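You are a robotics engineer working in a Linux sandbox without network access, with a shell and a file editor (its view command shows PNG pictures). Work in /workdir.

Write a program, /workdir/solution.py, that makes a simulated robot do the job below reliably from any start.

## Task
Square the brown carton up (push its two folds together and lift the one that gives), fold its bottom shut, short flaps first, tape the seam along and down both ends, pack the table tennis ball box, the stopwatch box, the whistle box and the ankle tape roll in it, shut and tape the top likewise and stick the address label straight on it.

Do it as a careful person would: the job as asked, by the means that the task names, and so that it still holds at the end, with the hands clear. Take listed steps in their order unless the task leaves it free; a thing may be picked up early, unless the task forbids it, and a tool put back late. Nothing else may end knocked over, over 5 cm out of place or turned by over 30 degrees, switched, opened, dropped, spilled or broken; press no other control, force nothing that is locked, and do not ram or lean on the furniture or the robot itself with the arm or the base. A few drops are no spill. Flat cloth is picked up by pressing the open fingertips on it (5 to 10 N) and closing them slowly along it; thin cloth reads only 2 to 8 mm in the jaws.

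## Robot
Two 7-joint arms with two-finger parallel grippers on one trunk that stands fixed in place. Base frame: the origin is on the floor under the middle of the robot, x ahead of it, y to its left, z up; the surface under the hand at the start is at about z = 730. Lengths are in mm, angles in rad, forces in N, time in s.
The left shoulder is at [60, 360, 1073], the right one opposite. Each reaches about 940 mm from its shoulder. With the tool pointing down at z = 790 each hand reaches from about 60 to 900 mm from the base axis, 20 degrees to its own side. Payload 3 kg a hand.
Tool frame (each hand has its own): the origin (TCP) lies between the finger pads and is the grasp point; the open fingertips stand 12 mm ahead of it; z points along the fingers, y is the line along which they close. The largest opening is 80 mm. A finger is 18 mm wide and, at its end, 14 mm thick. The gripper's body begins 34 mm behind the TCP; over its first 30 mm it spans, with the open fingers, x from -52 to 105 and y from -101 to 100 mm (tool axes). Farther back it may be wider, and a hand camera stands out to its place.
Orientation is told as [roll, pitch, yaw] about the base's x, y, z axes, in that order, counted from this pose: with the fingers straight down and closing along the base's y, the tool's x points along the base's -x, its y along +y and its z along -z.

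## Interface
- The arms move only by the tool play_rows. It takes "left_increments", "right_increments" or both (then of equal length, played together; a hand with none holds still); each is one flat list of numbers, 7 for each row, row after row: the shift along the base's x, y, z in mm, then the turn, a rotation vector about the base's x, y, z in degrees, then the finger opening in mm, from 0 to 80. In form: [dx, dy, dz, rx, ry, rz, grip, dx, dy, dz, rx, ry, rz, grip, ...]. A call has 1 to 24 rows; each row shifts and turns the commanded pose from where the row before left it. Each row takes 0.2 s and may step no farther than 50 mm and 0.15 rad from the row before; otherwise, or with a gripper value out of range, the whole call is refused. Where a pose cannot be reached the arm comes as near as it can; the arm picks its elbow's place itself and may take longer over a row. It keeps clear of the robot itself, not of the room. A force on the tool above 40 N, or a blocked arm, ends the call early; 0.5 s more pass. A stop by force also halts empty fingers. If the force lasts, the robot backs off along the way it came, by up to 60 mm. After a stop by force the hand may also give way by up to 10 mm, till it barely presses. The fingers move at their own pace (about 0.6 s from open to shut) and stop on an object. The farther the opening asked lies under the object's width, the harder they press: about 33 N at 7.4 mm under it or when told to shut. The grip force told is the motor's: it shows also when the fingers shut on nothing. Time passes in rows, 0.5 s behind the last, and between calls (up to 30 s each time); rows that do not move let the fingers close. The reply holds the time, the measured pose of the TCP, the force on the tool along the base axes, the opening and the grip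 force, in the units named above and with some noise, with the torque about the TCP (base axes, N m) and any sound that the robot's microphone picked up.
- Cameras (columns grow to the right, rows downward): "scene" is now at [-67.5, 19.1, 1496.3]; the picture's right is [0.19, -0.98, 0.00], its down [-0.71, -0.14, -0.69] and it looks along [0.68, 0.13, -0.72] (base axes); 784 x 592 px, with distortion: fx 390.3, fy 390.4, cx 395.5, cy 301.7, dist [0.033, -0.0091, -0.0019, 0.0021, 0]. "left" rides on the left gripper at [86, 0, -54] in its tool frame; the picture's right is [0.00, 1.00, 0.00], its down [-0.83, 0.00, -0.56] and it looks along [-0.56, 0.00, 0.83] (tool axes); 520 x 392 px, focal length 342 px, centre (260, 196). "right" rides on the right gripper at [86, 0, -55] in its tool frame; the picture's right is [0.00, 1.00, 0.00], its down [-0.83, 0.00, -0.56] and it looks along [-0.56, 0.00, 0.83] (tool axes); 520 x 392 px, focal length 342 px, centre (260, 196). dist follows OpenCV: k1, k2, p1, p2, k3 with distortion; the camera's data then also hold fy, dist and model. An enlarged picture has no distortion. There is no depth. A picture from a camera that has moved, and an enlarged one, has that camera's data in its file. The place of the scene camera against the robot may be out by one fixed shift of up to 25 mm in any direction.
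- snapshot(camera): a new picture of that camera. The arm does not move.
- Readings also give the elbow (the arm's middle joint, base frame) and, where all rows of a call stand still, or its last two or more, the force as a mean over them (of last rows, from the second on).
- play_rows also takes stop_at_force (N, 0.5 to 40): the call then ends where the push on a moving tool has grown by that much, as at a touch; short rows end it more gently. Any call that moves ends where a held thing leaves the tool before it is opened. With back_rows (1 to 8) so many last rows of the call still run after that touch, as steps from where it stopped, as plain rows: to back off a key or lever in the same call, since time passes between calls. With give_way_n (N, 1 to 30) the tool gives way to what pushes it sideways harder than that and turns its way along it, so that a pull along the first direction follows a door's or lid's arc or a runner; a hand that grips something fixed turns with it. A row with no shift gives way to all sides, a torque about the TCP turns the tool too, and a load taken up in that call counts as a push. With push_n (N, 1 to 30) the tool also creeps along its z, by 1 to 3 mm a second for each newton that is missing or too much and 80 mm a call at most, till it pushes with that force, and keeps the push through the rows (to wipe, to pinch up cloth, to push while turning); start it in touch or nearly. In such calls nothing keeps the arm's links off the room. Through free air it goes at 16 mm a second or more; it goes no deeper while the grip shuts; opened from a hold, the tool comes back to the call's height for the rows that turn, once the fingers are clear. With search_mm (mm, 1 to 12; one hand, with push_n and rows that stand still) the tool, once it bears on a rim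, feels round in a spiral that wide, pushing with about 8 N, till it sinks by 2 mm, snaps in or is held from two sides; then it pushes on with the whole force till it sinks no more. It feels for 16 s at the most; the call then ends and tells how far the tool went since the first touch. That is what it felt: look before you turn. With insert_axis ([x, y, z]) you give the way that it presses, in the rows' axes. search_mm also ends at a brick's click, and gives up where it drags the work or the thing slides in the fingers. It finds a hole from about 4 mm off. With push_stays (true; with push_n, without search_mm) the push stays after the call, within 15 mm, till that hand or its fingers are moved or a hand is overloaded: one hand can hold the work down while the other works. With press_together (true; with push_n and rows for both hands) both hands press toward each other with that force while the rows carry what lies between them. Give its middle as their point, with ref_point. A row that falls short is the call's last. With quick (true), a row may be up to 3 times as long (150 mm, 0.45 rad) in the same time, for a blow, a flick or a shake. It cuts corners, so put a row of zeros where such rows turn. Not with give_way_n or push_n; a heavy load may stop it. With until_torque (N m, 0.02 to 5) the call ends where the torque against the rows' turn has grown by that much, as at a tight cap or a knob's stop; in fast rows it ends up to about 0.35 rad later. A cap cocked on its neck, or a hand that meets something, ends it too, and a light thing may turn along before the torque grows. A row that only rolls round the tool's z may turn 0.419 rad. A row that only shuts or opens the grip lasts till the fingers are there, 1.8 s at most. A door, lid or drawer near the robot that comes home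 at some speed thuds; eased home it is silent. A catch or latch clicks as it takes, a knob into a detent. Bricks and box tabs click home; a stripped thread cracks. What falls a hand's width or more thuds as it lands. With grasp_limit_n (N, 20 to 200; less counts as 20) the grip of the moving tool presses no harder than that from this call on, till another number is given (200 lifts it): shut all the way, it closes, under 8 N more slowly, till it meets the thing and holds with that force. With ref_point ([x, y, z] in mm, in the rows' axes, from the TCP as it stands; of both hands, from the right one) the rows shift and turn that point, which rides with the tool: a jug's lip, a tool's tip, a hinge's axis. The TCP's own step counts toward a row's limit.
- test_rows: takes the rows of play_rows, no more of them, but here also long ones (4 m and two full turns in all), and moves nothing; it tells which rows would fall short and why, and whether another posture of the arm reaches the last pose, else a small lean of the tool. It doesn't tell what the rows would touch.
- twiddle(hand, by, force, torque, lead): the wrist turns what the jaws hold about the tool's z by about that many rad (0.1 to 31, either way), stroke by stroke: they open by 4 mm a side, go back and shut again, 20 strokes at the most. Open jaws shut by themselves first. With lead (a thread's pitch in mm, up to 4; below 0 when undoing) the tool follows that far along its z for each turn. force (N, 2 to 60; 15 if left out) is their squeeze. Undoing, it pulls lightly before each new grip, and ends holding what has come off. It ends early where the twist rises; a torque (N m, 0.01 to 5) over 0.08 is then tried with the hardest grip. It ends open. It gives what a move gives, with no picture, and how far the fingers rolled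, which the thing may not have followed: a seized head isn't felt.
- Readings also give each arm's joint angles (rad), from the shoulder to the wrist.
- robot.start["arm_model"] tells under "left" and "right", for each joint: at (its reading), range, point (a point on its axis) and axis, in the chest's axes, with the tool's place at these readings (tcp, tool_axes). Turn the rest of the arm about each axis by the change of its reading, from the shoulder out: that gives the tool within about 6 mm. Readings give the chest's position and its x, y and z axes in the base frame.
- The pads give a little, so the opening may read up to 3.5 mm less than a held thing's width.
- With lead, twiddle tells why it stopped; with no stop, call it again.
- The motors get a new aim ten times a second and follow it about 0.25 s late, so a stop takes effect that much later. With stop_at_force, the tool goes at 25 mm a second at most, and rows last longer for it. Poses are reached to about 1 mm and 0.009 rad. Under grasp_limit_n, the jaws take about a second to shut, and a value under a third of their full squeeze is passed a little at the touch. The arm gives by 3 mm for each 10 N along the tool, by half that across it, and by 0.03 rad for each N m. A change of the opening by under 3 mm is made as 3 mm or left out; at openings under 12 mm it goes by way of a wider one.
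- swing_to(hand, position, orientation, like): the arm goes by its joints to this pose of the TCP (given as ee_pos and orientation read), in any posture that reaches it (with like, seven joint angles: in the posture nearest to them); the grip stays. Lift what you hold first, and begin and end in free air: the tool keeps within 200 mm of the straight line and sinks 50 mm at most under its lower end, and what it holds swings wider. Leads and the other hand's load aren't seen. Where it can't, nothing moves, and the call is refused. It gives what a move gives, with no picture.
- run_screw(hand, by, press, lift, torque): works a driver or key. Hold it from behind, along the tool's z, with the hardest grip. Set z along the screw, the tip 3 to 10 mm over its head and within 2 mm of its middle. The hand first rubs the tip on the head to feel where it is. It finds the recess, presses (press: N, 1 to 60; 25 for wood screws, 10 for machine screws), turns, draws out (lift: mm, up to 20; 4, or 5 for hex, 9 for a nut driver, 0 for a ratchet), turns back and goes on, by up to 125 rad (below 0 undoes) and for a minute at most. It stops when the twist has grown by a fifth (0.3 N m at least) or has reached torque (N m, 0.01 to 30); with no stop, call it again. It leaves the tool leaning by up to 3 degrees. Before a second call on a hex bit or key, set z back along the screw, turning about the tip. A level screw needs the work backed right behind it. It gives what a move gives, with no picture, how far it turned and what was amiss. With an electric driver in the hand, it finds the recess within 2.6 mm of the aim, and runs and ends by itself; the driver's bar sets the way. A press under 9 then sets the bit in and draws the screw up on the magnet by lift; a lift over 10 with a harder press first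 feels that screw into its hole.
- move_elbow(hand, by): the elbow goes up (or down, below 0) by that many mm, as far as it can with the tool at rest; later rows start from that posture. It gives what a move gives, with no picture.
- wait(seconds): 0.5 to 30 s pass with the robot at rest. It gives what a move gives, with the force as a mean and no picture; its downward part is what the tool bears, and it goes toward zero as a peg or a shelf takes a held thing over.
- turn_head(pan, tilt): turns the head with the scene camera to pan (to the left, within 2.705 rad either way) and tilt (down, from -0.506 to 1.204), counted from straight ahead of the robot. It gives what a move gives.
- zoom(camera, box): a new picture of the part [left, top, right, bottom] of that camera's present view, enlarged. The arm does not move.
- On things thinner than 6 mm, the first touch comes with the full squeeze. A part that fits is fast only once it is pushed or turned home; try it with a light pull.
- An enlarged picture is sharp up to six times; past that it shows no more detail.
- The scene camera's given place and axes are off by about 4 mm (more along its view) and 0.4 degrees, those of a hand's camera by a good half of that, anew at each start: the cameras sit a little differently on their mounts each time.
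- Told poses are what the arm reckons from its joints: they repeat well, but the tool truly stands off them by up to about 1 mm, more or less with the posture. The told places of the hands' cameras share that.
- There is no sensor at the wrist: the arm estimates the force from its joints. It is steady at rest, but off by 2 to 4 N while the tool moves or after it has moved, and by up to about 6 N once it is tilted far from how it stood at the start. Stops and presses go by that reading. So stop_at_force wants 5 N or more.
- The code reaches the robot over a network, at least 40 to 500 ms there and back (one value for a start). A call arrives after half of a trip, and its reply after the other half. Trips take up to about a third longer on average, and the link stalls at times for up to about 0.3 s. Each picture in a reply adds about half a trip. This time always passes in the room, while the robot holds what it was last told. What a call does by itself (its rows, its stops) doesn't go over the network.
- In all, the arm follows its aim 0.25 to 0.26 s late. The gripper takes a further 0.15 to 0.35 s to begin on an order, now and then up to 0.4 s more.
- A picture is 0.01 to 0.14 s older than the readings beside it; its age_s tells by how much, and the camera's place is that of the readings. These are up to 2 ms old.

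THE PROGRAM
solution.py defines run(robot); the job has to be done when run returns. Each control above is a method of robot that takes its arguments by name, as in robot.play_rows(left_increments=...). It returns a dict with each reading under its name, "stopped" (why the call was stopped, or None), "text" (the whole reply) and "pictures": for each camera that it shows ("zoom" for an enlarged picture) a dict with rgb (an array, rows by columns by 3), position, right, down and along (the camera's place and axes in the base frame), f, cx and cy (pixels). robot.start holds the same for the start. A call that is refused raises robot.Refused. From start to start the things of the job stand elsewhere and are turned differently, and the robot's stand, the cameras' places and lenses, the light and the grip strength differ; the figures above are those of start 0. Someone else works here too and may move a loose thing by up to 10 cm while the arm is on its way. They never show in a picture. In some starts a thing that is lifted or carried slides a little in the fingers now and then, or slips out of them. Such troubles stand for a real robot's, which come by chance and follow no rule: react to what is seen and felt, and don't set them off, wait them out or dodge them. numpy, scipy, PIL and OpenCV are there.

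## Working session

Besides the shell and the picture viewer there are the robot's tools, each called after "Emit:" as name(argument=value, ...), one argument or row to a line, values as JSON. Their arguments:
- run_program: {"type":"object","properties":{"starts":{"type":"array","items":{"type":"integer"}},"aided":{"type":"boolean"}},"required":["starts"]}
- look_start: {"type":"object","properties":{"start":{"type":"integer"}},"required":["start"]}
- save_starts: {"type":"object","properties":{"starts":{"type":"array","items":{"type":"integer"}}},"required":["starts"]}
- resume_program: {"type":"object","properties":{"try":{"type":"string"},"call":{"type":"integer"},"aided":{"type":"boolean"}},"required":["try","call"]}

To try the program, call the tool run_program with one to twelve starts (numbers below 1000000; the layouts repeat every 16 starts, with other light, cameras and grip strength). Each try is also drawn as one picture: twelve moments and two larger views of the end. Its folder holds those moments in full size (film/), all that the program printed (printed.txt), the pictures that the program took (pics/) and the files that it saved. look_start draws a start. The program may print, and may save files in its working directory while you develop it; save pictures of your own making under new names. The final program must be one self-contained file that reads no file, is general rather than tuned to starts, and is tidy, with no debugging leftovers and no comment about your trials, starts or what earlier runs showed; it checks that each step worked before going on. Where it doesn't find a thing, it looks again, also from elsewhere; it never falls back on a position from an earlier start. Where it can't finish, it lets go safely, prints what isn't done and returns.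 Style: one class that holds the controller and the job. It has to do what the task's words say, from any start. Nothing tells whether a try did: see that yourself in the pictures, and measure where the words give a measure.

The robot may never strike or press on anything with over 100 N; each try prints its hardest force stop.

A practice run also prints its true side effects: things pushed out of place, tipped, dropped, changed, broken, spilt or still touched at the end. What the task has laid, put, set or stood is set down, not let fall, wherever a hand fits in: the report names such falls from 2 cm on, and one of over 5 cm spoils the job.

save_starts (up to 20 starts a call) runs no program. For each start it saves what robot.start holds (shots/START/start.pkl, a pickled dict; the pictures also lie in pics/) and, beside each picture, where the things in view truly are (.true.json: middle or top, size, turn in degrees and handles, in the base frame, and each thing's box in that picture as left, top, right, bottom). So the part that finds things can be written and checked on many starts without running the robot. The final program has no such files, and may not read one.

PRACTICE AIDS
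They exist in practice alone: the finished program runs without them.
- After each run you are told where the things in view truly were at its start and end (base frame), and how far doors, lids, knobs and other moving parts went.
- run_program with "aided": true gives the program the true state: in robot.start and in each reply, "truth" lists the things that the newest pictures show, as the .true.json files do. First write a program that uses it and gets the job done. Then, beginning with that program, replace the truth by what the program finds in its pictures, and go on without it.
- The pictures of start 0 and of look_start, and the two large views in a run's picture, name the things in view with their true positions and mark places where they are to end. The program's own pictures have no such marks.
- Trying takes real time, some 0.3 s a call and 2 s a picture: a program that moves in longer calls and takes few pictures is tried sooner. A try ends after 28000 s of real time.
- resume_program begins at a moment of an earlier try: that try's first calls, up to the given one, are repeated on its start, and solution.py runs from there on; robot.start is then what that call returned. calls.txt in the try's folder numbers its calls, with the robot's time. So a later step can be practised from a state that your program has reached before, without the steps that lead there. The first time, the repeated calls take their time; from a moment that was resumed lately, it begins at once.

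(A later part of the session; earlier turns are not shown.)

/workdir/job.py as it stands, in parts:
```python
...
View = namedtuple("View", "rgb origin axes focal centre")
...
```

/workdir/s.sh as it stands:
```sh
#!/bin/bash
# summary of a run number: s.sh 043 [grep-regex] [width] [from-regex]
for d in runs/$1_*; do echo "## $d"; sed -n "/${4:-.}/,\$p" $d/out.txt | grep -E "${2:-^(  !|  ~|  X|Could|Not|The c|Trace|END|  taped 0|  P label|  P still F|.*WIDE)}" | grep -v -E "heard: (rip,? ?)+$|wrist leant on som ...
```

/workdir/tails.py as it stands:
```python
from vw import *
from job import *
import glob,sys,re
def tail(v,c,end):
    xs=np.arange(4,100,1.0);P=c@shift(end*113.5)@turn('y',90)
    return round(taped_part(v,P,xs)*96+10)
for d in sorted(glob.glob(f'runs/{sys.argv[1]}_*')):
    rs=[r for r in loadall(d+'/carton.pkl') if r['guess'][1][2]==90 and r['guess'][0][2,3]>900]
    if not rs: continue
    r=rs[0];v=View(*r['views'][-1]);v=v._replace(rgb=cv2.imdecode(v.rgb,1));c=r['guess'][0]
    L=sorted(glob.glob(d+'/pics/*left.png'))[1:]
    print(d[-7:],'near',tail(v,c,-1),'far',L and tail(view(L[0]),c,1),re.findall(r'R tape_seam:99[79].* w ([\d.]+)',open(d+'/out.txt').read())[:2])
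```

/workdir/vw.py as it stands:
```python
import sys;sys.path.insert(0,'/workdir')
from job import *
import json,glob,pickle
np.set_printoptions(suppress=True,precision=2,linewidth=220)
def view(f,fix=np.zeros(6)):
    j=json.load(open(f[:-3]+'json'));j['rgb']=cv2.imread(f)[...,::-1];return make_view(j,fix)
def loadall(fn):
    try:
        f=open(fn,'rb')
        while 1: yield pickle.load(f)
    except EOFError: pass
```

Emit:
run_program(
  starts=[52,54,56,57,58,59,63,71],
  aided=true,
)

```text
start 52: the program ran to its end; ended at 926 s after 456 calls; force stops 0; side effects: none; picture: runs/071_start52/film.png
truly, at the start (base frame, mm): brown carton middle [410.0, 133.0, 732.0], turned -94.0 degrees; table tennis ball box middle [324.0, 408.0, 761.0], turned 85.0 degrees; brown carton inside top [365.0, 136.0, 813.0], turned -94.0 degrees; stopwatch box middle [408.0, 445.0, 755.0], turned 85.0 degrees; whistle box middle [393.0, 336.0, 754.0], turned 85.0 degrees; ankle tape roll middle [469.0, 359.0, 759.0], turned 85.0 degrees; address label middle [589.0, 260.0, 805.0], turned -70.0 degrees; brown carton left top flap middle [499.0, 158.0, 738.0], turned to 0.0 degrees (shut 90.0, open 0.0); brown carton front top flap middle [501.0, 127.0, 732.0], turned to 0.0 degrees (shut 90.0, open 0.0); brown carton left wall middle [412.0, 163.0, 738.0], turned to 2.0 degrees (shut 90.0, open 0.0); brown carton back top flap middle [491.0, -32.0, 741.0], turned to 0.0 degrees (shut 90.0, open 0.0); brown carton back wall middle [400.0, -27.0, 741.0], turned to 178.0 degrees (shut 90.0, open 0.0); brown carton left bottom flap middle [324.0, 168.0, 738.0], turned to 0.0 degrees (shut 90.0, open 0.0); gear board middle [399.0, 401.0, 735.0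], turned 85.0 degrees; brown carton front bottom flap middle [319.0, 139.0, 732.0], turned to 0.0 degrees (shut 90.0, open 0.0); brown carton back bottom flap middle [309.0, -21.0, 741.0], turned to 0.0 degrees (shut 90.0, open 0.0)
truly, at the end (base frame, mm): brown carton middle [516.0, 44.0, 782.0], turned 27.0 degrees; table tennis ball box middle [475.0, -71.0, 758.0], turned 119.0 degrees; address label middle [535.0, 3.0, 835.0], turned -63.0 degrees; red tape gun middle [471.0, -336.0, 769.0], turned 5.0 degrees; tape gun board middle [478.0, -341.0, 735.0], turned -86.0 degrees; gear board middle [399.0, 401.0, 735.0], turned 85.0 degrees; label feeder middle [613.0, 269.0, 767.0], turned -70.0 degrees; brown carton left top flap middle [489.0, -61.0, 829.0], turned to 90.0 degrees (shut 90.0, open 0.0); brown carton back top flap middle [570.0, -66.0, 833.0], turned to 90.2 degrees (shut 90.0, open 0.0); blue plug middle [563.0, 454.0, 737.0], turned 90.0 degrees; brown carton left wall middle [452.0, -79.0, 782.0], turned to 90.2 degrees (shut 90.0, open 0.0); blue plug middle [563.0, 486.0, 737.0], turned 90.0 degrees; brown carton back wall middle [589.0, -102.0, 782.0], turned to 89.8 degrees (shut 90.0, open 0.0); yellow plug middle [563.0, 514.0, 737.0], turned 90.0 degrees; brown carton front top flap middle [534.0, 8.0, 833.0], turned to 90.3 degrees (shut 90.0, open 0.0); yellow plug middle [563.0, 546.0, 737.0], turned 90.0 degrees
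truly, parts that move: brown carton left top flap turns from 90 (shut) to 0 (open) degrees: 0 at the start, -1.3 to 116.6 on the way, 90 at the end; brown carton front top flap turns from 90 (shut) to 0 (open) degrees: 0 at the start, -2.6 to 90.3 on the way, 90.3 at the end; brown carton left wall turns from 90 (shut) to 0 (open) degrees: 2 at the start, 2 to 135 on the way, 90.2 at the end; brown carton back top flap turns from 90 (shut) to 0 (open) degrees: 0 at the start, -9.8 to 90.3 on the way, 90.2 at the end; brown carton back wall turns from 90 (shut) to 0 (open) degrees: 178 at the start, 45 to 178 on the way, 89.8 at the end; brown carton left bottom flap turns from 90 (shut) to 0 (open) degrees: 0 at the start, 0 to 122.6 on the way, 89.7 at the end; brown carton front bottom flap turns from 90 (shut) to 0 (open) degrees: 0 at the start, -0.7 to 90.3 on the way, 90 at the end; brown carton back bottom flap turns from 90 (shut) to 0 (open) degrees: 0 at the start, -4.5 to 90.3 on the way, 90 at the end

start 54: the program ran to its end; ended at 798 s after 438 calls; force stops 0; side effects: none; picture: runs/071_start54/film.png
truly, at the start (base frame, mm): brown carton middle [555.0, 57.0, 732.0], turned -71.0 degrees; table tennis ball box middle [626.0, 345.0, 761.0], turned -99.0 degrees; brown carton inside top [512.0, 43.0, 813.0], turned -71.0 degrees; stopwatch box middle [541.0, 313.0, 755.0], turned -99.0 degrees; whistle box middle [562.0, 420.0, 754.0], turned -99.0 degrees; ankle tape roll middle [485.0, 402.0, 759.0], turned -99.0 degrees; address label middle [759.0, 338.0, 805.0], turned -110.0 degrees; brown carton back bottom flap middle [521.0, -124.0, 741.0], turned to 0.0 degrees (shut 90.0, open 0.0); brown carton back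 wall middle [607.0, -93.0, 741.0], turned to 178.0 degrees (shut 90.0, open 0.0); brown carton front bottom flap middle [468.0, 27.0, 732.0], turned to 0.0 degrees (shut 90.0, open 0.0); brown carton left bottom flap middle [462.0, 57.0, 738.0], turned to 0.0 degrees (shut 90.0, open 0.0); gear board middle [552.0, 356.0, 735.0], turned -99.0 degrees; brown carton left wall middle [545.0, 86.0, 738.0], turned to 2.0 degrees (shut 90.0, open 0.0); brown carton back top flap middle [694.0, -63.0, 741.0], turned to 0.0 degrees (shut 90.0, open 0.0); brown carton front top flap middle [641.0, 88.0, 732.0], turned to 0.0 degrees (shut 90.0, open 0.0); brown carton left top flap middle [627.0, 115.0, 738.0], turned to 0.0 degrees (shut 90.0, open 0.0)
truly, at the end (base frame, mm): brown carton middle [551.0, 50.0, 782.0], turned 21.0 degrees; address label middle [561.0, 7.0, 835.0], turned -69.0 degrees; gear board middle [552.0, 356.0, 735.0], turned -99.0 degrees; red tape gun middle [615.0, -327.0, 769.0], turned 7.0 degrees; brown carton left top flap middle [514.0, -52.0, 829.0], turned to 90.0 degrees (shut 90.0, open 0.0); tape gun board middle [622.0, -332.0, 735.0], turned -84.0 degrees; brown carton back top flap middle [595.0, -64.0, 833.0], turned to 90.2 degrees (shut 90.0, open 0.0); brown carton left wall middle [476.0, -66.0, 782.0], turned to 90.1 degrees (shut 90.0, open 0.0); brown carton back wall middle [609.0, -102.0, 782.0], turned to 89.9 degrees (shut 90.0, open 0.0); brown carton front top flap middle [565.0, 13.0, 833.0], turned to 90.3 degrees (shut 90.0, open 0.0); brown carton left bottom flap middle [514.0, -52.0, 735.0], turned to 89.7 degrees (shut 90.0, open 0.0)
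truly, parts that move: brown carton back bottom flap turns from 90 (shut) to 0 (open) degrees: 0 at the start, -4.1 to 90.3 on the way, 90 at the end; brown carton back wall turns from 90 (shut) to 0 (open) degrees: 178 at the start, 45 to 178 on the way, 89.9 at the end; brown carton front bottom flap turns from 90 (shut) to 0 (open) degrees: 0 at the start, -0.8 to 90.3 on the way, 90 at the end; brown carton left bottom flap turns from 90 (shut) to 0 (open) degrees: 0 at the start, 0 to 123.2 on the way, 89.7 at the end; brown carton left wall turns from 90 (shut) to 0 (open) degrees: 2 at the start, 2 to 135 on the way, 90.1 at the end; brown carton back top flap turns from 90 (shut) to 0 (open) degrees: 0 at the start, -9.7 to 90.3 on the way, 90.2 at the end; brown carton front top flap turns from 90 (shut) to 0 (open) degrees: 0 at the start, -2.8 to 90.3 on the way, 90.3 at the end; brown carton left top flap turns from 90 (shut) to 0 (open) degrees: 0 at the start, -1.5 to 116 on the way, 90 at the end

start 56: the program ran to its end; ended at 819 s after 426 calls; force stops 0; side effects: none; picture: runs/071_start56/film.png
truly, at the start (base frame, mm): brown carton middle [594.0, -109.0, 732.0], turned -2.0 degrees; table tennis ball box middle [643.0, 270.0, 761.0], turned -83.0 degrees; brown carton inside top [593.0, -154.0, 813.0], turned -2.0 degrees; stopwatch box middle [570.0, 215.0, 755.0], turned -83.0 degrees; whistle box middle [561.0, 325.0, 754.0], turned -83.0 degrees; ankle tape roll middle [491.0, 286.0, 759.0], turned -83.0 degrees; address label middle [748.0, 200.0, 805.0], turned -92.0 degrees; gear board middle [569.0, 260.0, 735.0], turned -83.0 degrees; label feeder middle [774.0, 200.0, 767.0], turned -92.0 degrees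; brown carton left bottom flap middle [562.0, -196.0, 738.0], turned to 0.0 degrees (shut 90.0, open 0.0); blue plug middle [713.0, 404.0, 737.0], turned 90.0 degrees; brown carton left wall middle [564.0, -109.0, 738.0], turned to 2.0 degrees (shut 90.0, open 0.0); brown carton front bottom flap middle [592.0, -201.0, 732.0], turned to 0.0 degrees (shut 90.0, open 0.0); blue plug middle [713.0, 436.0, 737.0], turned 90.0 degrees; yellow plug middle [713.0, 464.0, 737.0], turned 90.0 degrees; brown carton left top flap middle [567.0, -21.0, 738.0], turned to 0.0 degrees (shut 90.0, open 0.0)
truly, at the end (base frame, mm): brown carton middle [550.0, 18.0, 782.0], turned 21.0 degrees; address label middle [566.0, -24.0, 835.0], turned -69.0 degrees; brown carton left top flap middle [513.0, -84.0, 829.0], turned to 90.0 degrees (shut 90.0, open 0.0); brown carton back top flap middle [594.0, -97.0, 833.0], turned to 90.2 degrees (shut 90.0, open 0.0); gear board middle [569.0, 260.0, 735.0], turned -83.0 degrees; red tape gun middle [622.0, -397.0, 769.0], turned 2.0 degrees; brown carton left wall middle [475.0, -99.0, 782.0], turned to 90.0 degrees (shut 90.0, open 0.0); brown carton back wall middle [608.0, -135.0, 782.0], turned to 90.0 degrees (shut 90.0, open 0.0); tape gun board middle [626.0, -403.0, 735.0], turned -88.0 degrees; brown carton front top flap middle [565.0, -20.0, 833.0], turned to 90.3 degrees (shut 90.0, open 0.0); brown carton left bottom flap middle [513.0, -84.0, 735.0], turned to 89.7 degrees (shut 90.0, open 0.0); brown carton right top flap middle [646.0, -33.0, 829.0], turned to 90.0 degrees (shut 90.0, open 0.0); blue plug middle [713.0, 404.0, 737.0], turned 90.0 degrees; blue plug middle [713.0, 436.0, 737.0], turned 90.0 degrees
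truly, parts that move: brown carton left bottom flap turns from 90 (shut) to 0 (open) degrees: 0 at the start, 0 to 121.6 on the way, 89.7 at the end; brown carton left wall turns from 90 (shut) to 0 (open) degrees: 2 at the start, 2 to 135 on the way, 90 at the end; brown carton front bottom flap turns from 90 (shut) to 0 (open) degrees: 0 at the start, -0.8 to 90.3 on the way, 90 at the end; brown carton left top flap turns from 90 (shut) to 0 (open) degrees: 0 at the start, -1.5 to 116.1 on the way, 90 at the end; brown carton front top flap turns from 90 (shut) to 0 (open) degrees: 0 at the start, -2.9 to 90.3 on the way, 90.3 at the end; brown carton back bottom flap turns from 90 (shut) to 0 (open) degrees: 0 at the start, -4.4 to 90.3 on the way, 90 at the end; brown carton back wall turns from 90 (shut) to 0 (open) degrees: 178 at the start, 45 to 178 on the way, 90 at the end; brown carton back top flap turns from 90 (shut) to 0 (open) degrees: 0 at the start, -10.2 to 90.3 on the way, 90.2 at the end

start 57: the program ran to its end; ended at 833 s after 451 calls; force stops 0; side effects: none; picture: runs/071_start57/film.png
truly, at the start (base frame, mm): brown carton middle [555.0, -15.0, 732.0], turned -71.0 degrees; table tennis ball box middle [618.0, 254.0, 761.0], turned -91.0 degrees; brown carton inside top [513.0, -30.0, 813.0], turned -71.0 degrees; stopwatch box middle [537.0, 211.0, 755.0], turned -91.0 degrees; whistle box middle [544.0, 321.0, 754.0], turned -91.0 degrees; ankle tape roll middle [469.0, 292.0, 759.0], turned -91.0 degrees; address label middle [716.0, 197.0, 805.0], turned -89.0 degrees; brown carton left bottom flap middle [463.0, -15.0, 738.0], turned to 0.0 degrees (shut 90.0, open 0.0); brown carton front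 bottom flap middle [469.0, -45.0, 732.0], turned to 0.0 degrees (shut 90.0, open 0.0); brown carton left wall middle [545.0, 14.0, 738.0], turned to 2.0 degrees (shut 90.0, open 0.0); brown carton back bottom flap middle [522.0, -196.0, 741.0], turned to 0.0 degrees (shut 90.0, open 0.0); gear board middle [543.0, 256.0, 735.0], turned -91.0 degrees; brown carton back wall middle [608.0, -166.0, 741.0], turned to 178.0 degrees (shut 90.0, open 0.0); brown carton left top flap middle [628.0, 43.0, 738.0], turned to 0.0 degrees (shut 90.0, open 0.0); brown carton front top flap middle [641.0, 16.0, 732.0], turned to 0.0 degrees (shut 90.0, open 0.0); blue plug middle [713.0, 404.0, 737.0], turned 90.0 degrees
truly, at the end (base frame, mm): brown carton middle [554.0, 19.0, 782.0], turned 22.0 degrees; table tennis ball box middle [504.0, -92.0, 758.0], turned -67.0 degrees; address label middle [568.0, -24.0, 835.0], turned -69.0 degrees; brown carton left top flap middle [518.0, -84.0, 829.0], turned to 89.9 degrees (shut 90.0, open 0.0); gear board middle [543.0, 256.0, 735.0], turned -91.0 degrees; brown carton back top flap middle [598.0, -95.0, 833.0], turned to 90.2 degrees (shut 90.0, open 0.0); red tape gun middle [622.0, -405.0, 769.0], turned -4.0 degrees; brown carton left wall middle [480.0, -99.0, 782.0], turned to 90.5 degrees (shut 90.0, open 0.0); brown carton back wall middle [614.0, -133.0, 782.0], turned to 89.6 degrees (shut 90.0, open 0.0); tape gun board middle [628.0, -411.0, 735.0], turned -94.0 degrees; brown carton front top flap middle [569.0, -19.0, 833.0], turned to 90.2 degrees (shut 90.0, open 0.0); brown carton right top flap middle [650.0, -30.0, 829.0], turned to 90.0 degrees (shut 90.0, open 0.0); blue plug middle [713.0, 404.0, 737.0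], turned 90.0 degrees; blue plug middle [713.0, 436.0, 737.0], turned 90.0 degrees
truly, parts that move: brown carton left bottom flap turns from 90 (shut) to 0 (open) degrees: 0 at the start, 0 to 123.6 on the way, 89.7 at the end; brown carton front bottom flap turns from 90 (shut) to 0 (open) degrees: 0 at the start, -1 to 90.3 on the way, 90 at the end; brown carton left wall turns from 90 (shut) to 0 (open) degrees: 2 at the start, 2 to 135 on the way, 90.5 at the end; brown carton back bottom flap turns from 90 (shut) to 0 (open) degrees: 0 at the start, -4.5 to 90.3 on the way, 90 at the end; brown carton back wall turns from 90 (shut) to 0 (open) degrees: 178 at the start, 45 to 178 on the way, 89.6 at the end; brown carton left top flap turns from 90 (shut) to 0 (open) degrees: 0 at the start, -0.2 to 117.5 on the way, 89.9 at the end; brown carton front top flap turns from 90 (shut) to 0 (open) degrees: 0 at the start, -2.9 to 90.3 on the way, 90.2 at the end; brown carton back top flap turns from 90 (shut) to 0 (open) degrees: 0 at the start, -9.9 to 90.3 on the way, 90.2 at the end

start 58: the program ran to its end; ended at 1032 s after 507 calls; force stops 0; side effects: none; picture: runs/071_start58/film.png
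truly, at the start (base frame, mm): brown carton middle [700.0, 93.0, 732.0], turned -103.0 degrees; table tennis ball box middle [608.0, 467.0, 761.0], turned -4.0 degrees; brown carton inside top [657.0, 102.0, 813.0], turned -103.0 degrees; stopwatch box middle [648.0, 384.0, 755.0], turned -4.0 degrees; whistle box middle [538.0, 397.0, 754.0], turned -4.0 degrees; ankle tape roll middle [563.0, 321.0, 759.0], turned -4.0 degrees; address label middle [797.0, 303.0, 805.0], turned -68.0 degrees; brown carton back bottom flap middle [576.0, -43.0, 741.0], turned to 0.0 degrees (shut 90.0, open 0.0); brown carton back wall middle [665.0, -63.0, 741.0], turned to 178.0 degrees (shut 90.0, open 0.0); brown carton right bottom flap middle [573.0, -74.0, 735.0], turned to -0.0 degrees (shut 90.0, open 0.0); brown carton back top flap middle [754.0, -83.0, 741.0], turned to 0.0 degrees (shut 90.0, open 0.0); brown carton front bottom flap middle [611.0, 113.0, 732.0], turned to 0.0 degrees (shut 90.0, open 0.0); brown carton left bottom flap middle [621.0, 141.0, 738.0], turned to 0.0 degrees (shut 90.0, open 0.0); brown carton left wall middle [707.0, 122.0, 738.0], turned to 2.0 degrees (shut 90.0, open 0.0); brown carton front top flap middle [789.0, 73.0, 732.0], turned to 0.0 degrees (shut 90.0, open 0.0); brown carton left top flap middle [792.0, 103.0, 738.0], turned to 0.0 degrees (shut 90.0, open 0.0)
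truly, at the end (base frame, mm): brown carton middle [549.0, 49.0, 782.0], turned 22.0 degrees; address label middle [564.0, 8.0, 835.0], turned -68.0 degrees; brown carton left top flap middle [513.0, -54.0, 829.0], turned to 90.0 degrees (shut 90.0, open 0.0); gear board middle [603.0, 392.0, 735.0], turned -4.0 degrees; brown carton back top flap middle [595.0, -66.0, 833.0], turned to 90.2 degrees (shut 90.0, open 0.0); red tape gun middle [664.0, -378.0, 769.0], turned 10.0 degrees; brown carton left wall middle [476.0, -69.0, 782.0], turned to 90.0 degrees (shut 90.0, open 0.0); brown carton back wall middle [610.0, -103.0, 782.0], turned to 90.0 degrees (shut 90.0, open 0.0); tape gun board middle [669.0, -383.0, 735.0], turned -81.0 degrees; brown carton front top flap middle [564.0, 11.0, 833.0], turned to 90.3 degrees (shut 90.0, open 0.0); brown carton left bottom flap middle [513.0, -54.0, 735.0], turned to 89.7 degrees (shut 90.0, open 0.0)
truly, parts that move: brown carton back bottom flap turns from 90 (shut) to 0 (open) degrees: 0 at the start, -4.8 to 90.3 on the way, 90 at the end; brown carton back wall turns from 90 (shut) to 0 (open) degrees: 178 at the start, 45 to 178 on the way, 90 at the end; brown carton right bottom flap turns from 90 (shut) to 0 (open) degrees: -0 at the start, -0 to 122.4 on the way, 89.7 at the end; brown carton back top flap turns from 90 (shut) to 0 (open) degrees: 0 at the start, -10.4 to 90.3 on the way, 90.2 at the end; brown carton front bottom flap turns from 90 (shut) to 0 (open) degrees: 0 at the start, -0.9 to 90.3 on the way, 90 at the end; brown carton left bottom flap turns from 90 (shut) to 0 (open) degrees: 0 at the start, 0 to 123.5 on the way, 89.7 at the end; brown carton left wall turns from 90 (shut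) to 0 (open) degrees: 2 at the start, 2 to 135 on the way, 90 at the end; brown carton front top flap turns from 90 (shut) to 0 (open) degrees: 0 at the start, -2.3 to 90.3 on the way, 90.3 at the end

start 59: the program ran to its end; ended at 817 s after 427 calls; force stops 0; side effects: none; picture: runs/071_start59/film.png
truly, at the start (base frame, mm): brown carton middle [574.0, 45.0, 732.0], turned -83.0 degrees; table tennis ball box middle [566.0, 303.0, 761.0], turned -91.0 degrees; brown carton inside top [529.0, 40.0, 813.0], turned -83.0 degrees; stopwatch box middle [486.0, 258.0, 755.0], turned -91.0 degrees; whistle box middle [492.0, 368.0, 754.0], turned -91.0 degrees; ankle tape roll middle [417.0, 339.0, 759.0], turned -91.0 degrees; address label middle [699.0, 309.0, 805.0], turned -107.0 degrees; brown carton left wall middle [570.0, 75.0, 738.0], turned to 2.0 degrees (shut 90.0, open 0.0); brown carton back wall middle [594.0, -113.0, 741.0], turned to 178.0 degrees (shut 90.0, open 0.0); gear board middle [491.0, 303.0, 735.0], turned -91.0 degrees; brown carton front top flap middle [664.0, 57.0, 732.0], turned to 0.0 degrees (shut 90.0, open 0.0); brown carton left top flap middle [657.0, 86.0, 738.0], turned to 0.0 degrees (shut 90.0, open 0.0); brown carton back top flap middle [685.0, -102.0, 741.0], turned to 0.0 degrees (shut 90.0, open 0.0); brown carton front bottom flap middle [483.0, 34.0, 732.0], turned to 0.0 degrees (shut 90.0, open 0.0); brown carton left bottom flap middle [483.0, 64.0, 738.0], turned to 0.0 degrees (shut 90.0, open 0.0); brown carton back bottom flap middle [503.0, -125.0, 741.0], turned to 0.0 degrees (shut 90.0, open 0.0)
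truly, at the end (base frame, mm): brown carton middle [552.0, 49.0, 782.0], turned 21.0 degrees; address label middle [566.0, 4.0, 835.0], turned -69.0 degrees; red tape gun middle [550.0, -369.0, 769.0], turned 0.0 degrees; gear board middle [491.0, 303.0, 735.0], turned -91.0 degrees; tape gun board middle [555.0, -375.0, 735.0], turned -90.0 degrees; brown carton left top flap middle [515.0, -54.0, 829.0], turned to 90.0 degrees (shut 90.0, open 0.0); brown carton back top flap middle [596.0, -66.0, 833.0], turned to 90.2 degrees (shut 90.0, open 0.0); brown carton left wall middle [478.0, -68.0, 782.0], turned to 90.2 degrees (shut 90.0, open 0.0); brown carton back wall middle [611.0, -104.0, 782.0], turned to 89.8 degrees (shut 90.0, open 0.0); brown carton front top flap middle [567.0, 11.0, 833.0], turned to 90.3 degrees (shut 90.0, open 0.0); label feeder middle [724.0, 301.0, 767.0], turned -107.0 degrees; blue plug middle [663.0, 454.0, 737.0], turned 90.0 degrees; blue plug middle [663.0, 486.0, 737.0], turned 90.0 degrees; brown carton left bottom flap middle [515.0, -54.0, 735.0], turned to 89.7 degrees (shut 90.0, open 0.0); yellow plug middle [663.0, 514.0, 737.0], turned 90.0 degrees
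truly, parts that move: brown carton left wall turns from 90 (shut) to 0 (open) degrees: 2 at the start, 2 to 135 on the way, 90.2 at the end; brown carton back wall turns from 90 (shut) to 0 (open) degrees: 178 at the start, 45 to 178 on the way, 89.8 at the end; brown carton front top flap turns from 90 (shut) to 0 (open) degrees: 0 at the start, -2.3 to 90.3 on the way, 90.3 at the end; brown carton left top flap turns from 90 (shut) to 0 (open) degrees: 0 at the start, -1.4 to 116.6 on the way, 90 at the end; brown carton back top flap turns from 90 (shut) to 0 (open) degrees: 0 at the start, -10 to 90.3 on the way, 90.2 at the end; brown carton front bottom flap turns from 90 (shut) to 0 (open) degrees: 0 at the start, -1.1 to 90.3 on the way, 90 at the end; brown carton left bottom flap turns from 90 (shut) to 0 (open) degrees: 0 at the start, 0 to 123.7 on the way, 89.7 at the end; brown carton back bottom flap turns from 90 (shut) to 0 (open) degrees: 0 at the start, -4.9 to 90.3 on the way, 90 at the end

start 63: the program ran to its end; ended at 889 s after 463 calls; force stops 0; side effects: none; picture: runs/071_start63/film.png
truly, at the start (base frame, mm): brown carton middle [458.0, 55.0, 732.0], turned -90.0 degrees; table tennis ball box middle [465.0, 287.0, 761.0], turned -90.0 degrees; brown carton inside top [414.0, 55.0, 813.0], turned -90.0 degrees; stopwatch box middle [385.0, 242.0, 755.0], turned -90.0 degrees; whistle box middle [390.0, 352.0, 754.0], turned -90.0 degrees; ankle tape roll middle [316.0, 322.0, 759.0], turned -90.0 degrees; address label middle [608.0, 295.0, 805.0], turned -75.0 degrees; brown carton left top flap middle [546.0, 85.0, 738.0], turned to 0.0 degrees (shut 90.0, open 0.0); brown carton front top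 flap middle [550.0, 55.0, 732.0], turned to 0.0 degrees (shut 90.0, open 0.0); brown carton left wall middle [458.0, 86.0, 738.0], turned to 2.0 degrees (shut 90.0, open 0.0); brown carton back top flap middle [549.0, -105.0, 741.0], turned to 0.0 degrees (shut 90.0, open 0.0); brown carton back wall middle [458.0, -104.0, 741.0], turned to 178.0 degrees (shut 90.0, open 0.0); carton leaflet middle [800.0, -68.0, 863.0], turned -93.0 degrees; brown carton left bottom flap middle [371.0, 86.0, 738.0], turned to 0.0 degrees (shut 90.0, open 0.0); brown carton front bottom flap middle [367.0, 56.0, 732.0], turned to 0.0 degrees (shut 90.0, open 0.0); gear board middle [390.0, 287.0, 735.0], turned -90.0 degrees
truly, at the end (base frame, mm): brown carton middle [517.0, 45.0, 782.0], turned 27.0 degrees; address label middle [536.0, 4.0, 835.0], turned -64.0 degrees; red tape gun middle [474.0, -315.0, 769.0], turned 2.0 degrees; tape gun board middle [478.0, -320.0, 735.0], turned -88.0 degrees; gear board middle [390.0, 311.0, 735.0], turned -90.0 degrees; brown carton left top flap middle [491.0, -60.0, 829.0], turned to 90.0 degrees (shut 90.0, open 0.0); label feeder middle [633.0, 302.0, 767.0], turned -75.0 degrees; brown carton back top flap middle [573.0, -64.0, 833.0], turned to 90.2 degrees (shut 90.0, open 0.0); blue plug middle [563.0, 454.0, 737.0], turned 90.0 degrees; brown carton left wall middle [454.0, -79.0, 782.0], turned to 90.1 degrees (shut 90.0, open 0.0); blue plug middle [563.0, 486.0, 737.0], turned 90.0 degrees; brown carton back wall middle [591.0, -101.0, 782.0], turned to 89.9 degrees (shut 90.0, open 0.0); yellow plug middle [563.0, 514.0, 737.0], turned 90.0 degrees; brown carton front top flap middle [536.0, 9.0, 833.0], turned to 90.3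 degrees (shut 90.0, open 0.0); yellow plug middle [563.0, 546.0, 737.0], turned 90.0 degrees; red plug middle [563.0, 574.0, 737.0], turned 90.0 degrees
truly, parts that move: brown carton left top flap turns from 90 (shut) to 0 (open) degrees: 0 at the start, -1 to 116.2 on the way, 90 at the end; brown carton front top flap turns from 90 (shut) to 0 (open) degrees: 0 at the start, -2.9 to 90.3 on the way, 90.3 at the end; brown carton left wall turns from 90 (shut) to 0 (open) degrees: 2 at the start, 2 to 135 on the way, 90.1 at the end; brown carton back top flap turns from 90 (shut) to 0 (open) degrees: 0 at the start, -10.4 to 90.3 on the way, 90.2 at the end; brown carton back wall turns from 90 (shut) to 0 (open) degrees: 178 at the start, 45 to 178 on the way, 89.9 at the end; brown carton left bottom flap turns from 90 (shut) to 0 (open) degrees: 0 at the start, 0 to 122.2 on the way, 89.7 at the end; brown carton front bottom flap turns from 90 (shut) to 0 (open) degrees: 0 at the start, -0.6 to 90.3 on the way, 90 at the end; brown carton back bottom flap turns from 90 (shut) to 0 (open) degrees: 0 at the start, -4.7 to 90.3 on the way, 90 at the end

start 71: the program ran to its end; ended at 1035 s after 477 calls; force stops 0; side effects: none; picture: runs/071_start71/film.png
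truly, at the start (base frame, mm): brown carton middle [535.0, 53.0, 732.0], turned -80.0 degrees; table tennis ball box middle [518.0, 293.0, 761.0], turned -95.0 degrees; brown carton inside top [491.0, 45.0, 813.0], turned -80.0 degrees; stopwatch box middle [435.0, 256.0, 755.0], turned -95.0 degrees; whistle box middle [449.0, 365.0, 754.0], turned -95.0 degrees; ankle tape roll middle [373.0, 342.0, 759.0], turned -95.0 degrees; address label middle [671.0, 261.0, 805.0], turned -90.0 degrees; brown carton back bottom flap middle [472.0, -120.0, 741.0], turned to 0.0 degrees (shut 90.0, open 0.0); brown carton back wall middle [562.0, -104.0, 741.0], turned to 178.0 degrees (shut 90.0, open 0.0); brown carton front bottom flap middle [445.0, 37.0, 732.0], turned to 0.0 degrees (shut 90.0, open 0.0); brown carton left bottom flap middle [443.0, 68.0, 738.0], turned to 0.0 degrees (shut 90.0, open 0.0); brown carton left wall middle [529.0, 83.0, 738.0], turned to 2.0 degrees (shut 90.0, open 0.0); brown carton back top flap middle [652.0, -88.0, 741.0], turned to 0.0 degrees (shut 90.0, open 0.0); blue plug middle [613.0, 454.0, 737.0], turned 90.0 degrees; gear board middle [444.0, 300.0, 735.0], turned -95.0 degrees; blue plug middle [613.0, 486.0, 737.0], turned 90.0 degrees
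truly, at the end (base frame, mm): brown carton middle [549.0, 49.0, 782.0], turned 21.0 degrees; address label middle [566.0, 5.0, 835.0], turned -69.0 degrees; red tape gun middle [514.0, -327.0, 769.0], turned 3.0 degrees; gear board middle [443.0, 300.0, 735.0], turned -95.0 degrees; tape gun board middle [517.0, -333.0, 735.0], turned -88.0 degrees; brown carton left top flap middle [513.0, -53.0, 829.0], turned to 90.0 degrees (shut 90.0, open 0.0); brown carton back top flap middle [594.0, -66.0, 833.0], turned to 90.2 degrees (shut 90.0, open 0.0); brown carton left wall middle [475.0, -68.0, 782.0], turned to 90.0 degrees (shut 90.0, open 0.0); blue plug middle [611.0, 455.0, 737.0], turned 90.0 degrees; brown carton back wall middle [608.0, -104.0, 782.0], turned to 90.0 degrees (shut 90.0, open 0.0); label feeder middle [697.0, 261.0, 767.0], turned -90.0 degrees; blue plug middle [613.0, 486.0, 737.0], turned 90.0 degrees; brown carton front top flap middle [564.0, 11.0, 833.0], turned to 90.3 degrees (shut 90.0, open 0.0); yellow plug middle [613.0, 514.0, 737.0], turned 90.0 degrees; yellow plug middle [613.0, 546.0, 737.0], turned 90.0 degrees; brown carton left bottom flap middle [513.0, -53.0, 735.0], turned to 89.7 degrees (shut 90.0, open 0.0)
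truly, parts that move: brown carton back bottom flap turns from 90 (shut) to 0 (open) degrees: 0 at the start, -4.4 to 90.3 on the way, 90 at the end; brown carton back wall turns from 90 (shut) to 0 (open) degrees: 178 at the start, 45 to 178 on the way, 90 at the end; brown carton front bottom flap turns from 90 (shut) to 0 (open) degrees: 0 at the start, -0.5 to 90.3 on the way, 90 at the end; brown carton left bottom flap turns from 90 (shut) to 0 (open) degrees: 0 at the start, 0 to 121 on the way, 89.7 at the end; brown carton left wall turns from 90 (shut) to 0 (open) degrees: 2 at the start, 2 to 135 on the way, 90 at the end; brown carton back top flap turns from 90 (shut) to 0 (open) degrees: 0 at the start, -10 to 90.3 on the way, 90.2 at the end; brown carton front top flap turns from 90 (shut) to 0 (open) degrees: 0 at the start, -2.7 to 90.3 on the way, 90.3 at the end; brown carton left top flap turns from 90 (shut) to 0 (open) degrees: 0 at the start, -1.5 to 117.1 on the way, 90 at the end
```

```bash
cd /workdir && ./s.sh 071 | head -100; python3 tails.py 071
```

```text
## runs/071_start52
P label 0.85 (-1.1,37.4,-0.2)
The carton is packed, taped and labelled.
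END t924.6 real1160
## runs/071_start54
P label 0.85 (-6.0,38.3,-0.5)
The carton is packed, taped and labelled.
END t797.5 real984
## runs/071_start56
P label 0.85 (-0.9,37.8,-0.3)
The carton is packed, taped and labelled.
END t817.9 real1034
## runs/071_start57
~ c183 table tennis ball box moved (7,43,1) t 0
! c245 stopped in row 6 (left hand): touch
P label 0.86 (-2.8,37.6,-1.0)
The carton is packed, taped and labelled.
END t832.9 real1074
## runs/071_start58
~ c139 red tape gun moved (9,2,1) t 0
taped 0.0
X 
Could not tape the bottom: the tape does not cover the seam and both ends
taped 0.0
~ c195 red tape gun moved (-7,-2,0) t 0
~ c298 whistle box moved (-5,2,1) t 0
~ c310 whistle box moved (70,-26,-1) t 0
P still False 28.2
P label 0.85 (-1.5,39.0,0.1)
The carton is packed, taped and labelled.
END t1030.8 real1246
## runs/071_start59
P label 0.86 (-3.5,35.8,-0.1)
The carton is packed, taped and labelled.
END t816.5 real1016
## runs/071_start63
~ c46 table tennis ball box moved (0,24,0) t 0
~ c46 stopwatch box moved (0,24,0) t 0
~ c46 whistle box moved (-1,23,0) t 0
~ c46 ankle tape roll moved (-1,23,0) t 0
~ c46 red tape gun moved (5,-17,0) t 0
~ c48 tape gun board moved (6,-16,0) t 0
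~ c50 gear board moved (0,24,0) t 0
~ c295 ankle tape roll moved (13,1,1) t 0
! c295 stopped in row 7 (left hand): touch
P label 0.85 (-1.9,37.5,-0.7)
The carton is packed, taped and labelled.
END t888.4 real1129
## runs/071_start71
~ c44 stopwatch box moved (20,23,0) t 0
~ c279 whistle box moved (4,0,1) t 0
! c279 stopped in row 7 (left hand): touch
~ c295 whistle box moved (-3,-1,0) t 1
P label 0.84 (-0.7,36.1,-0.2)
The carton is packed, taped and labelled.
END t1033.7 real1250
start52 near 62 far 74 []
start54 near 62 far 67 []
start56 near 63 far 62 []
start57 near 63 far 60 []
start58 near 10 far 53 []
start59 near 63 far 57 []
start63 near 62 far 63 []
start71 near 64 far 67 []
```

```bash
cd /workdir && cat tails.py && sed -n '/== tape the bottom/,/== turn the/p' runs/071_start58/out.txt | sed -E 's/ ey -?[0-9]+ q \([^)]*\)//; s/^ +//' | grep -v -E "home:|^L |take_gun|lay_down|put_gun" | cut -c1-130 | head -64
```

```text
from vw import *
from job import *
import glob,sys,re
def tail(v,c,end):
    xs=np.arange(4,100,1.0);P=c@shift(end*113.5)@turn('y',90)
    return round(taped_part(v,P,xs)*96+10)
for d in sorted(glob.glob(f'runs/{sys.argv[1]}_*')):
    rs=[r for r in loadall(d+'/carton.pkl') if r['guess'][1][2]==90 and r['guess'][0][2,3]>900]
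    if not rs: continue
    r=rs[0];v=View(*r['views'][-1]);v=v._replace(rgb=cv2.imdecode(v.rgb,1));c=r['guess'][0]
    L=sorted(glob.glob(d+'/pics/*left.png'))[1:]
    print(d[-7:],'near',tail(v,c,-1),'far',L and tail(view(L[0]),c,1),re.findall(r'R tape_seam:99[79].* w ([\d.]+)',open(d+'/out.txt').read())[:2])
== tape the bottom c106 t212.1 real222
P tape gun (571,-411,10) s0.75 err (-1.1,-0.2,0.6)
P carton c116 s0.52 (584,-26,23) err (0.2,-1.0,0.0) shear 0.0/0.0 [64, 64, 40, 44] 
T (583,-26,908,23) t 90 bbf=44 fbf=42 rbf=87
R tape_seam:1035 c119 (719,31,1130) e (0.2,-0.7,-0.2) F (0,-2,-3) w 22.1 Tq[-0.22, -0.08, -0.12]
R tape_seam:1036 c120 (716,31,1050) e (-0.7,0.1,0.0) F (0,0,-2) w 22.1 Tq[-0.36, -0.11, -0.04]
R start_tape:1019 c121 (709,27,1050) e (0.2,-0.3,0.4) F (1,-1,-2) w 22.1 Tq[-0.2, 0.0, -0.11]
R start_tape:1019 c122 (707,26,1050) e (-0.1,0.2,0.5) F (2,-1,-3) w 22.1 Tq[0.01, -0.34, -0.11]
R start_tape:1019 c123 (706,26,1050) e (0.5,0.4,0.6) F (3,-0,-2) w 22.1 Tq[0.04, -0.57, -0.14]
R start_tape:1019 c124 (704,25,1050) e (0.6,0.6,0.4) F (4,0,-1) w 22.1 Tq[-0.08, -0.69, -0.14]
! c125 heard: rip
R start_tape:1019 c125 (703,25,1050) e (1.3,0.8,0.5) F (4,0,-1) w 22.3 Tq[0.03, -0.73, -0.17]
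! c126 heard: rip, rip
R tape_seam:1038 c126 (632,-5,1110) e (-0.0,0.5,4.6) F (1,-1,7) w 22.1 Tq[-0.15, 0.19, -0.08]
! c131 heard: rip, rip, rip
R tape_seam:1041 c131 (508,-58,1110) e (0.1,0.4,4.3) F (4,-0,9) w 22.1 Tq[-0.12, -0.17, 0.11]
! c132 heard: rip
! c133 heard: rip
R tape_seam:1043 c133 (334,-133,978) e (-0.2,-0.4,1.4) F (-2,0,4) w 26.2 Tq[0.09, -0.91, -0.13]
! c134 heard: rip
R tape_seam:1045 c134 (396,-106,1037) e (0.5,0.1,2.3) F (-3,-1,9) w 30.8 Tq[0.13, -1.35, -0.24]
! c135 heard: snap
R tape_seam:1046 c135 (420,-95,1141) e (-0.1,0.5,0.6) F (-1,-1,-2) w 22.1 Tq[-0.18, -0.03, -0.31]
~ c139 red tape gun moved (9,2,1) t 0
P carton c146 s0.53 (582,-29,23) err (0.7,-0.7,0.0) shear 0.0/0.0 [90, 90, 90, 90] 
T (581,-29,908,23) t 90
taped 1.0
taped 0.0
taped 1.0
X 
T (581,-29,908,23) t 90
Could not tape the bottom: the tape does not cover the seam and both ends
R let_go:625 c155 (451,-330,1080) e (0.6,0.3,-0.4) F (-0,0,2) w 46.0 
== tape the bottom c156 t322.4 real363
P carton c157 s0.52 (582,-29,23) err (0.7,-0.7,0.0) shear 0.0/0.0 [90, 90, 90, 90] 
T (581,-29,908,23) t 90
taped 1.0
taped 0.0
taped 1.0
P tape gun (580,-410,10) s0.75 err (-1.0,0.0,0.3)
P carton c174 s0.52 (582,-29,23) err (0.6,-0.9,0.0) shear 0.0/0.0 [90, 90, 90, 90] 
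T (581,-29,908,23) t 90
R tape_seam:1035 c177 (717,28,1130) e (-0.7,-0.2,0.2) F (0,-1,-2) w 22.1 Tq[-0.16, -0.14, -0.17]
R tape_seam:1036 c178 (714,28,1050) e (-1.5,0.7,0.6) F (1,-0,-1) w 22.1 Tq[-0.31, -0.25, 0.0]
R start_tape:1019 c179 (707,25,1050) e (-0.2,0.6,0.8) F (2,0,-2) w 22.1 Tq[0.08, -0.63, -0.2]
R start_tape:1019 c180 (705,24,1050) e (-0.0,0.6,0.5) F (3,1,-3) w 22.1 Tq[0.14, -0.71, -0.2]
! c181 heard: rip
R start_tape:1019 c181 (704,24,1050) e (0.4,0.9,0.5) F (4,2,-2) w 22.3 Tq[0.11, -0.73, -0.11]
! c182 heard: rip, rip, rip
R tape_seam:1038 c182 (629,-8,1110) e (-0.9,0.4,3.9) F (2,2,7) w 22.1 Tq[-0.05, -0.19, -0.05]
! c187 heard: rip, rip, rip
R tape_seam:1041 c187 (506,-61,1110) e (-0.4,0.6,3.9) F (1,1,9) w 22.1 Tq[-0.21, -0.32, -0.05]
! c188 heard: rip
! c189 heard: rip
R tape_seam:1043 c189 (330,-136,976) e (-2.1,-0.4,-0.6) F (-4,-2,-1) w 24.2 Tq[-0.66, 0.35, -0.06]
R tape_seam:1045 c190 (393,-109,1035) e (-0.4,0.1,0.2) F (-1,-1,-2) w 24.2 Tq[-0.23, 0.01, -0.3]
! c191 heard: snap
R tape_seam:1046 c191 (418,-98,1141) e (-0.4,0.2,0.4) F (-0,-0,-2) w 22.1 Tq[-0.22, -0.21, -0.18]
~ c195 red tape gun moved (-7,-2,0) t 0
P carton c202 s0.51 (582,-28,23) err (0.8,-0.7,0.0) shear 0.0/-0.4 [90, 90, 90, 90] 
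T (580,-28,908,23) t 90
taped 1.0
taped 1.0
taped 1.0
```

```bash
cd /workdir && cat > t18.py <<'E'
from vw import *
d=sys.argv[1];ims=[]
for r in loadall(d+'/carton.pkl'):
    if r['n'] in map(int,sys.argv[2:]):
        v=View(*r['views'][-1]);im=cv2.imdecode(v.rgb,1)[...,::-1];ims.append(im[60:560,140:660])
cv2.imwrite('v/m.png',np.hstack(ims))
E
python3 t18.py runs/071_start58 116 146 202; for d in runs/06[79]_* runs/07[01]_*; do echo -n "${d: -2} "; grep -E "R tape_seam" $d/out.txt | awk 'NR%7==5||NR%7==6' | sed -E 's/.* F (\([^)]*\)) w ([0-9.]+).*/\1\2/' | tr '\n' ' '; echo; done | head -30; grep -E "^  T .*(bf|tf)=" runs/071_start58/out.txt | head -12;  grep -E "^  T .*(bf|tf)=" runs/071_start59/out.txt | head -7
```

```text
38 (-11,-4,-6)23.1 (-9,-4,-8)22.8 (-12,-4,-8)23.1 (-10,-3,-6)22.4 
40 (-3,0,-2)23.8 (-1,-0,-2)23.1 (-4,0,-4)23.4 (-1,2,-4)22.8 
41 (-11,-2,-1)22.5 (-6,-1,-0)22.2 (-7,-1,-4)22.5 (-5,-2,-1)22.1 
42 (-4,-3,-0)24.0 (0,-2,-2)24.1 (-4,-3,-0)23.8 (1,-0,-2)24.0 
43 (-6,-2,-4)24.1 (-0,3,-7)24.1 (-5,1,-4)24.1 (-1,4,-6)24.1 
44 (-11,-1,-2)22.4 (-6,0,-2)22.4 (-9,-2,-4)22.4 (-8,-3,-4)22.4 
45 (-6,1,-3)23.4 (-1,3,-4)23.4 (-6,1,-6)23.4 (0,2,-7)23.1 
46 (-2,-2,-2)24.1 (1,0,-5)24.1 (-2,-2,-2)24.1 (1,0,-4)24.1 
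47 
45 (-5,1,-5)23.4 (-1,1,-7)23.4 (-5,0,-7)23.1 (-2,5,-6)22.9 
46 (-1,-1,-0)24.1 (1,0,-4)24.1 (-2,-2,-2)23.8 (0,-1,-4)23.8 
47 (-10,-2,-1)23.3 (-5,0,-4)23.0 (-7,0,-2)23.5 (-5,2,-4)23.3 
48 (-11,-3,-5)22.7 (-6,-3,-3)22.5 (-11,-4,-4)22.7 (-6,-3,-4)22.7 
49 (-11,-2,-6)22.6 (-5,1,-8)22.6 (-11,-1,-8)22.6 (-5,1,-9)22.6 
50 (-4,-3,-3)23.5 (-1,0,-4)22.8 (-3,-0,-3)23.2 (-0,-1,-6)22.8 
51 (-8,-1,-4)24.1 (-3,2,-4)23.4 (-7,-0,-4)24.1 (-4,3,-2)23.4 
52 (-12,-4,-0)22.6 (-8,-4,-3)22.4 
53 (-10,-2,-4)23.1 (-3,0,-6)22.9 (-8,-4,-4)23.2 (-3,-1,-4)23.0 
55 (-1,-2,2)24.5 (2,-1,-1)24.1 (-1,-1,2)24.1 (4,0,1)23.8 
60 (-10,-0,-2)23.5 (-7,-1,-2)23.2 (-8,-0,-3)22.9 (-4,1,-4)22.6 
52 (-10,-3,-1)23.1 (-7,-4,-2)22.6 (-11,-2,-2)22.9 (-9,-2,-1)22.6 
54 (-8,-2,-5)22.5 (-3,-2,-5)22.2 (-7,-1,-5)22.6 (-5,-2,-6)22.2 
56 (-3,-5,-4)24.3 (1,-2,-6)24.0 (-3,-3,-4)23.7 (2,-4,-5)23.7 
57 (-11,-3,-3)22.6 (-8,-4,-3)22.2 (-12,-3,-2)22.6 (-6,-2,-0)22.2 
58 (-2,0,4)26.2 (-3,-1,9)30.8 (-4,-2,-1)24.2 (-1,-1,-2)24.2 (-4,-2,-2)23.7 (-1,-2,-2)23.7 
59 (-7,-2,-3)23.5 (-3,-2,-2)23.1 (-7,-2,-2)23.0 (-3,-2,-3)23.0 
63 (-13,-3,-0)22.8 (-12,-3,-2)22.4 (-13,-4,1)23.1 (-12,-3,-3)22.4 
71 (-2,-1,-4)24.4 (2,1,-5)24.1 (-3,-0,-3)23.9 (2,1,-4)23.9 
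  T (584,-18,908,25) t 90 rbf=64
  T (582,-19,908,24) t 90 lbf=64 lw=88 rbf=64
  T (582,-19,908,24) t 90 lbf=64 lw=88 rbf=64
  T (584,-22,908,24) t 90 fbf=44 rbf=84
  T (583,-26,908,23) t 90 bbf=44 fbf=42 rbf=87
  T (583,-26,908,23) t 90 bbf=44 fbf=42 rbf=87
  T (581,-22,829,21) t 90 ankl(1,-8,761)y-75t0 ltf=62 stop(84,-11,737)y1t0 tabl(-87,-0,737)y-2t0 whis(-1,1,734)y0t0
  T (581,-22,829,21) t 90 ankl(1,-8,761)y-75t0 ltf=62 rtf=63 stop(83,-10,737)y1t0 tabl(-88,-0,737)y-2t0 whis(-1,1,733)y0t0
  T (581,-22,829,21) t 90 ankl(1,-8,761)y-75t0 ltf=62 rtf=63 stop(83,-10,737)y1t0 tabl(-88,-0,737)y-2t0 whis(-1,1,733)y0t0
  T (581,-22,829,21) t 90 ankl(1,-9,761)y-75t0 ftf=44 ltf=86 stop(83,-11,737)y1t0 tabl(-88,-0,737)y-2t0 whis(-2,0,733)y0t0
  T (582,-26,829,22) t 90 ankl(1,-8,761)y-75t0 btf=44 ftf=43 ltf=87 stop(84,-11,737)y0t0 tabl(-87,0,737)y-2t0 whis(-1,1,733)y0t0
  T (582,-26,829,22) t 90 ankl(1,-8,761)y-75t0 btf=44 ftf=43 ltf=87 stop(84,-11,737)y0t0 tabl(-87,0,737)y-2t0 whis(-1,1,733)y0t0
  T (583,-18,908,25) t 90 rbf=63
  T (582,-20,908,23) t 90 lbf=64 lw=88 rbf=63
  T (582,-20,908,23) t 90 lbf=64 lw=88 rbf=63
  T (583,-23,908,23) t 90 fbf=43 rbf=85
  T (583,-26,908,23) t 90 bbf=43 fbf=41 rbf=87
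  T (583,-26,908,23) t 90 bbf=43 fbf=41 rbf=87
  T (581,-22,829,21) t 90 ankl(1,-9,762)y19t0 ltf=61 stop(83,-12,737)y0t0 tabl(-77,-8,737)y0t0 whis(1,-28,734)y-1t0
```

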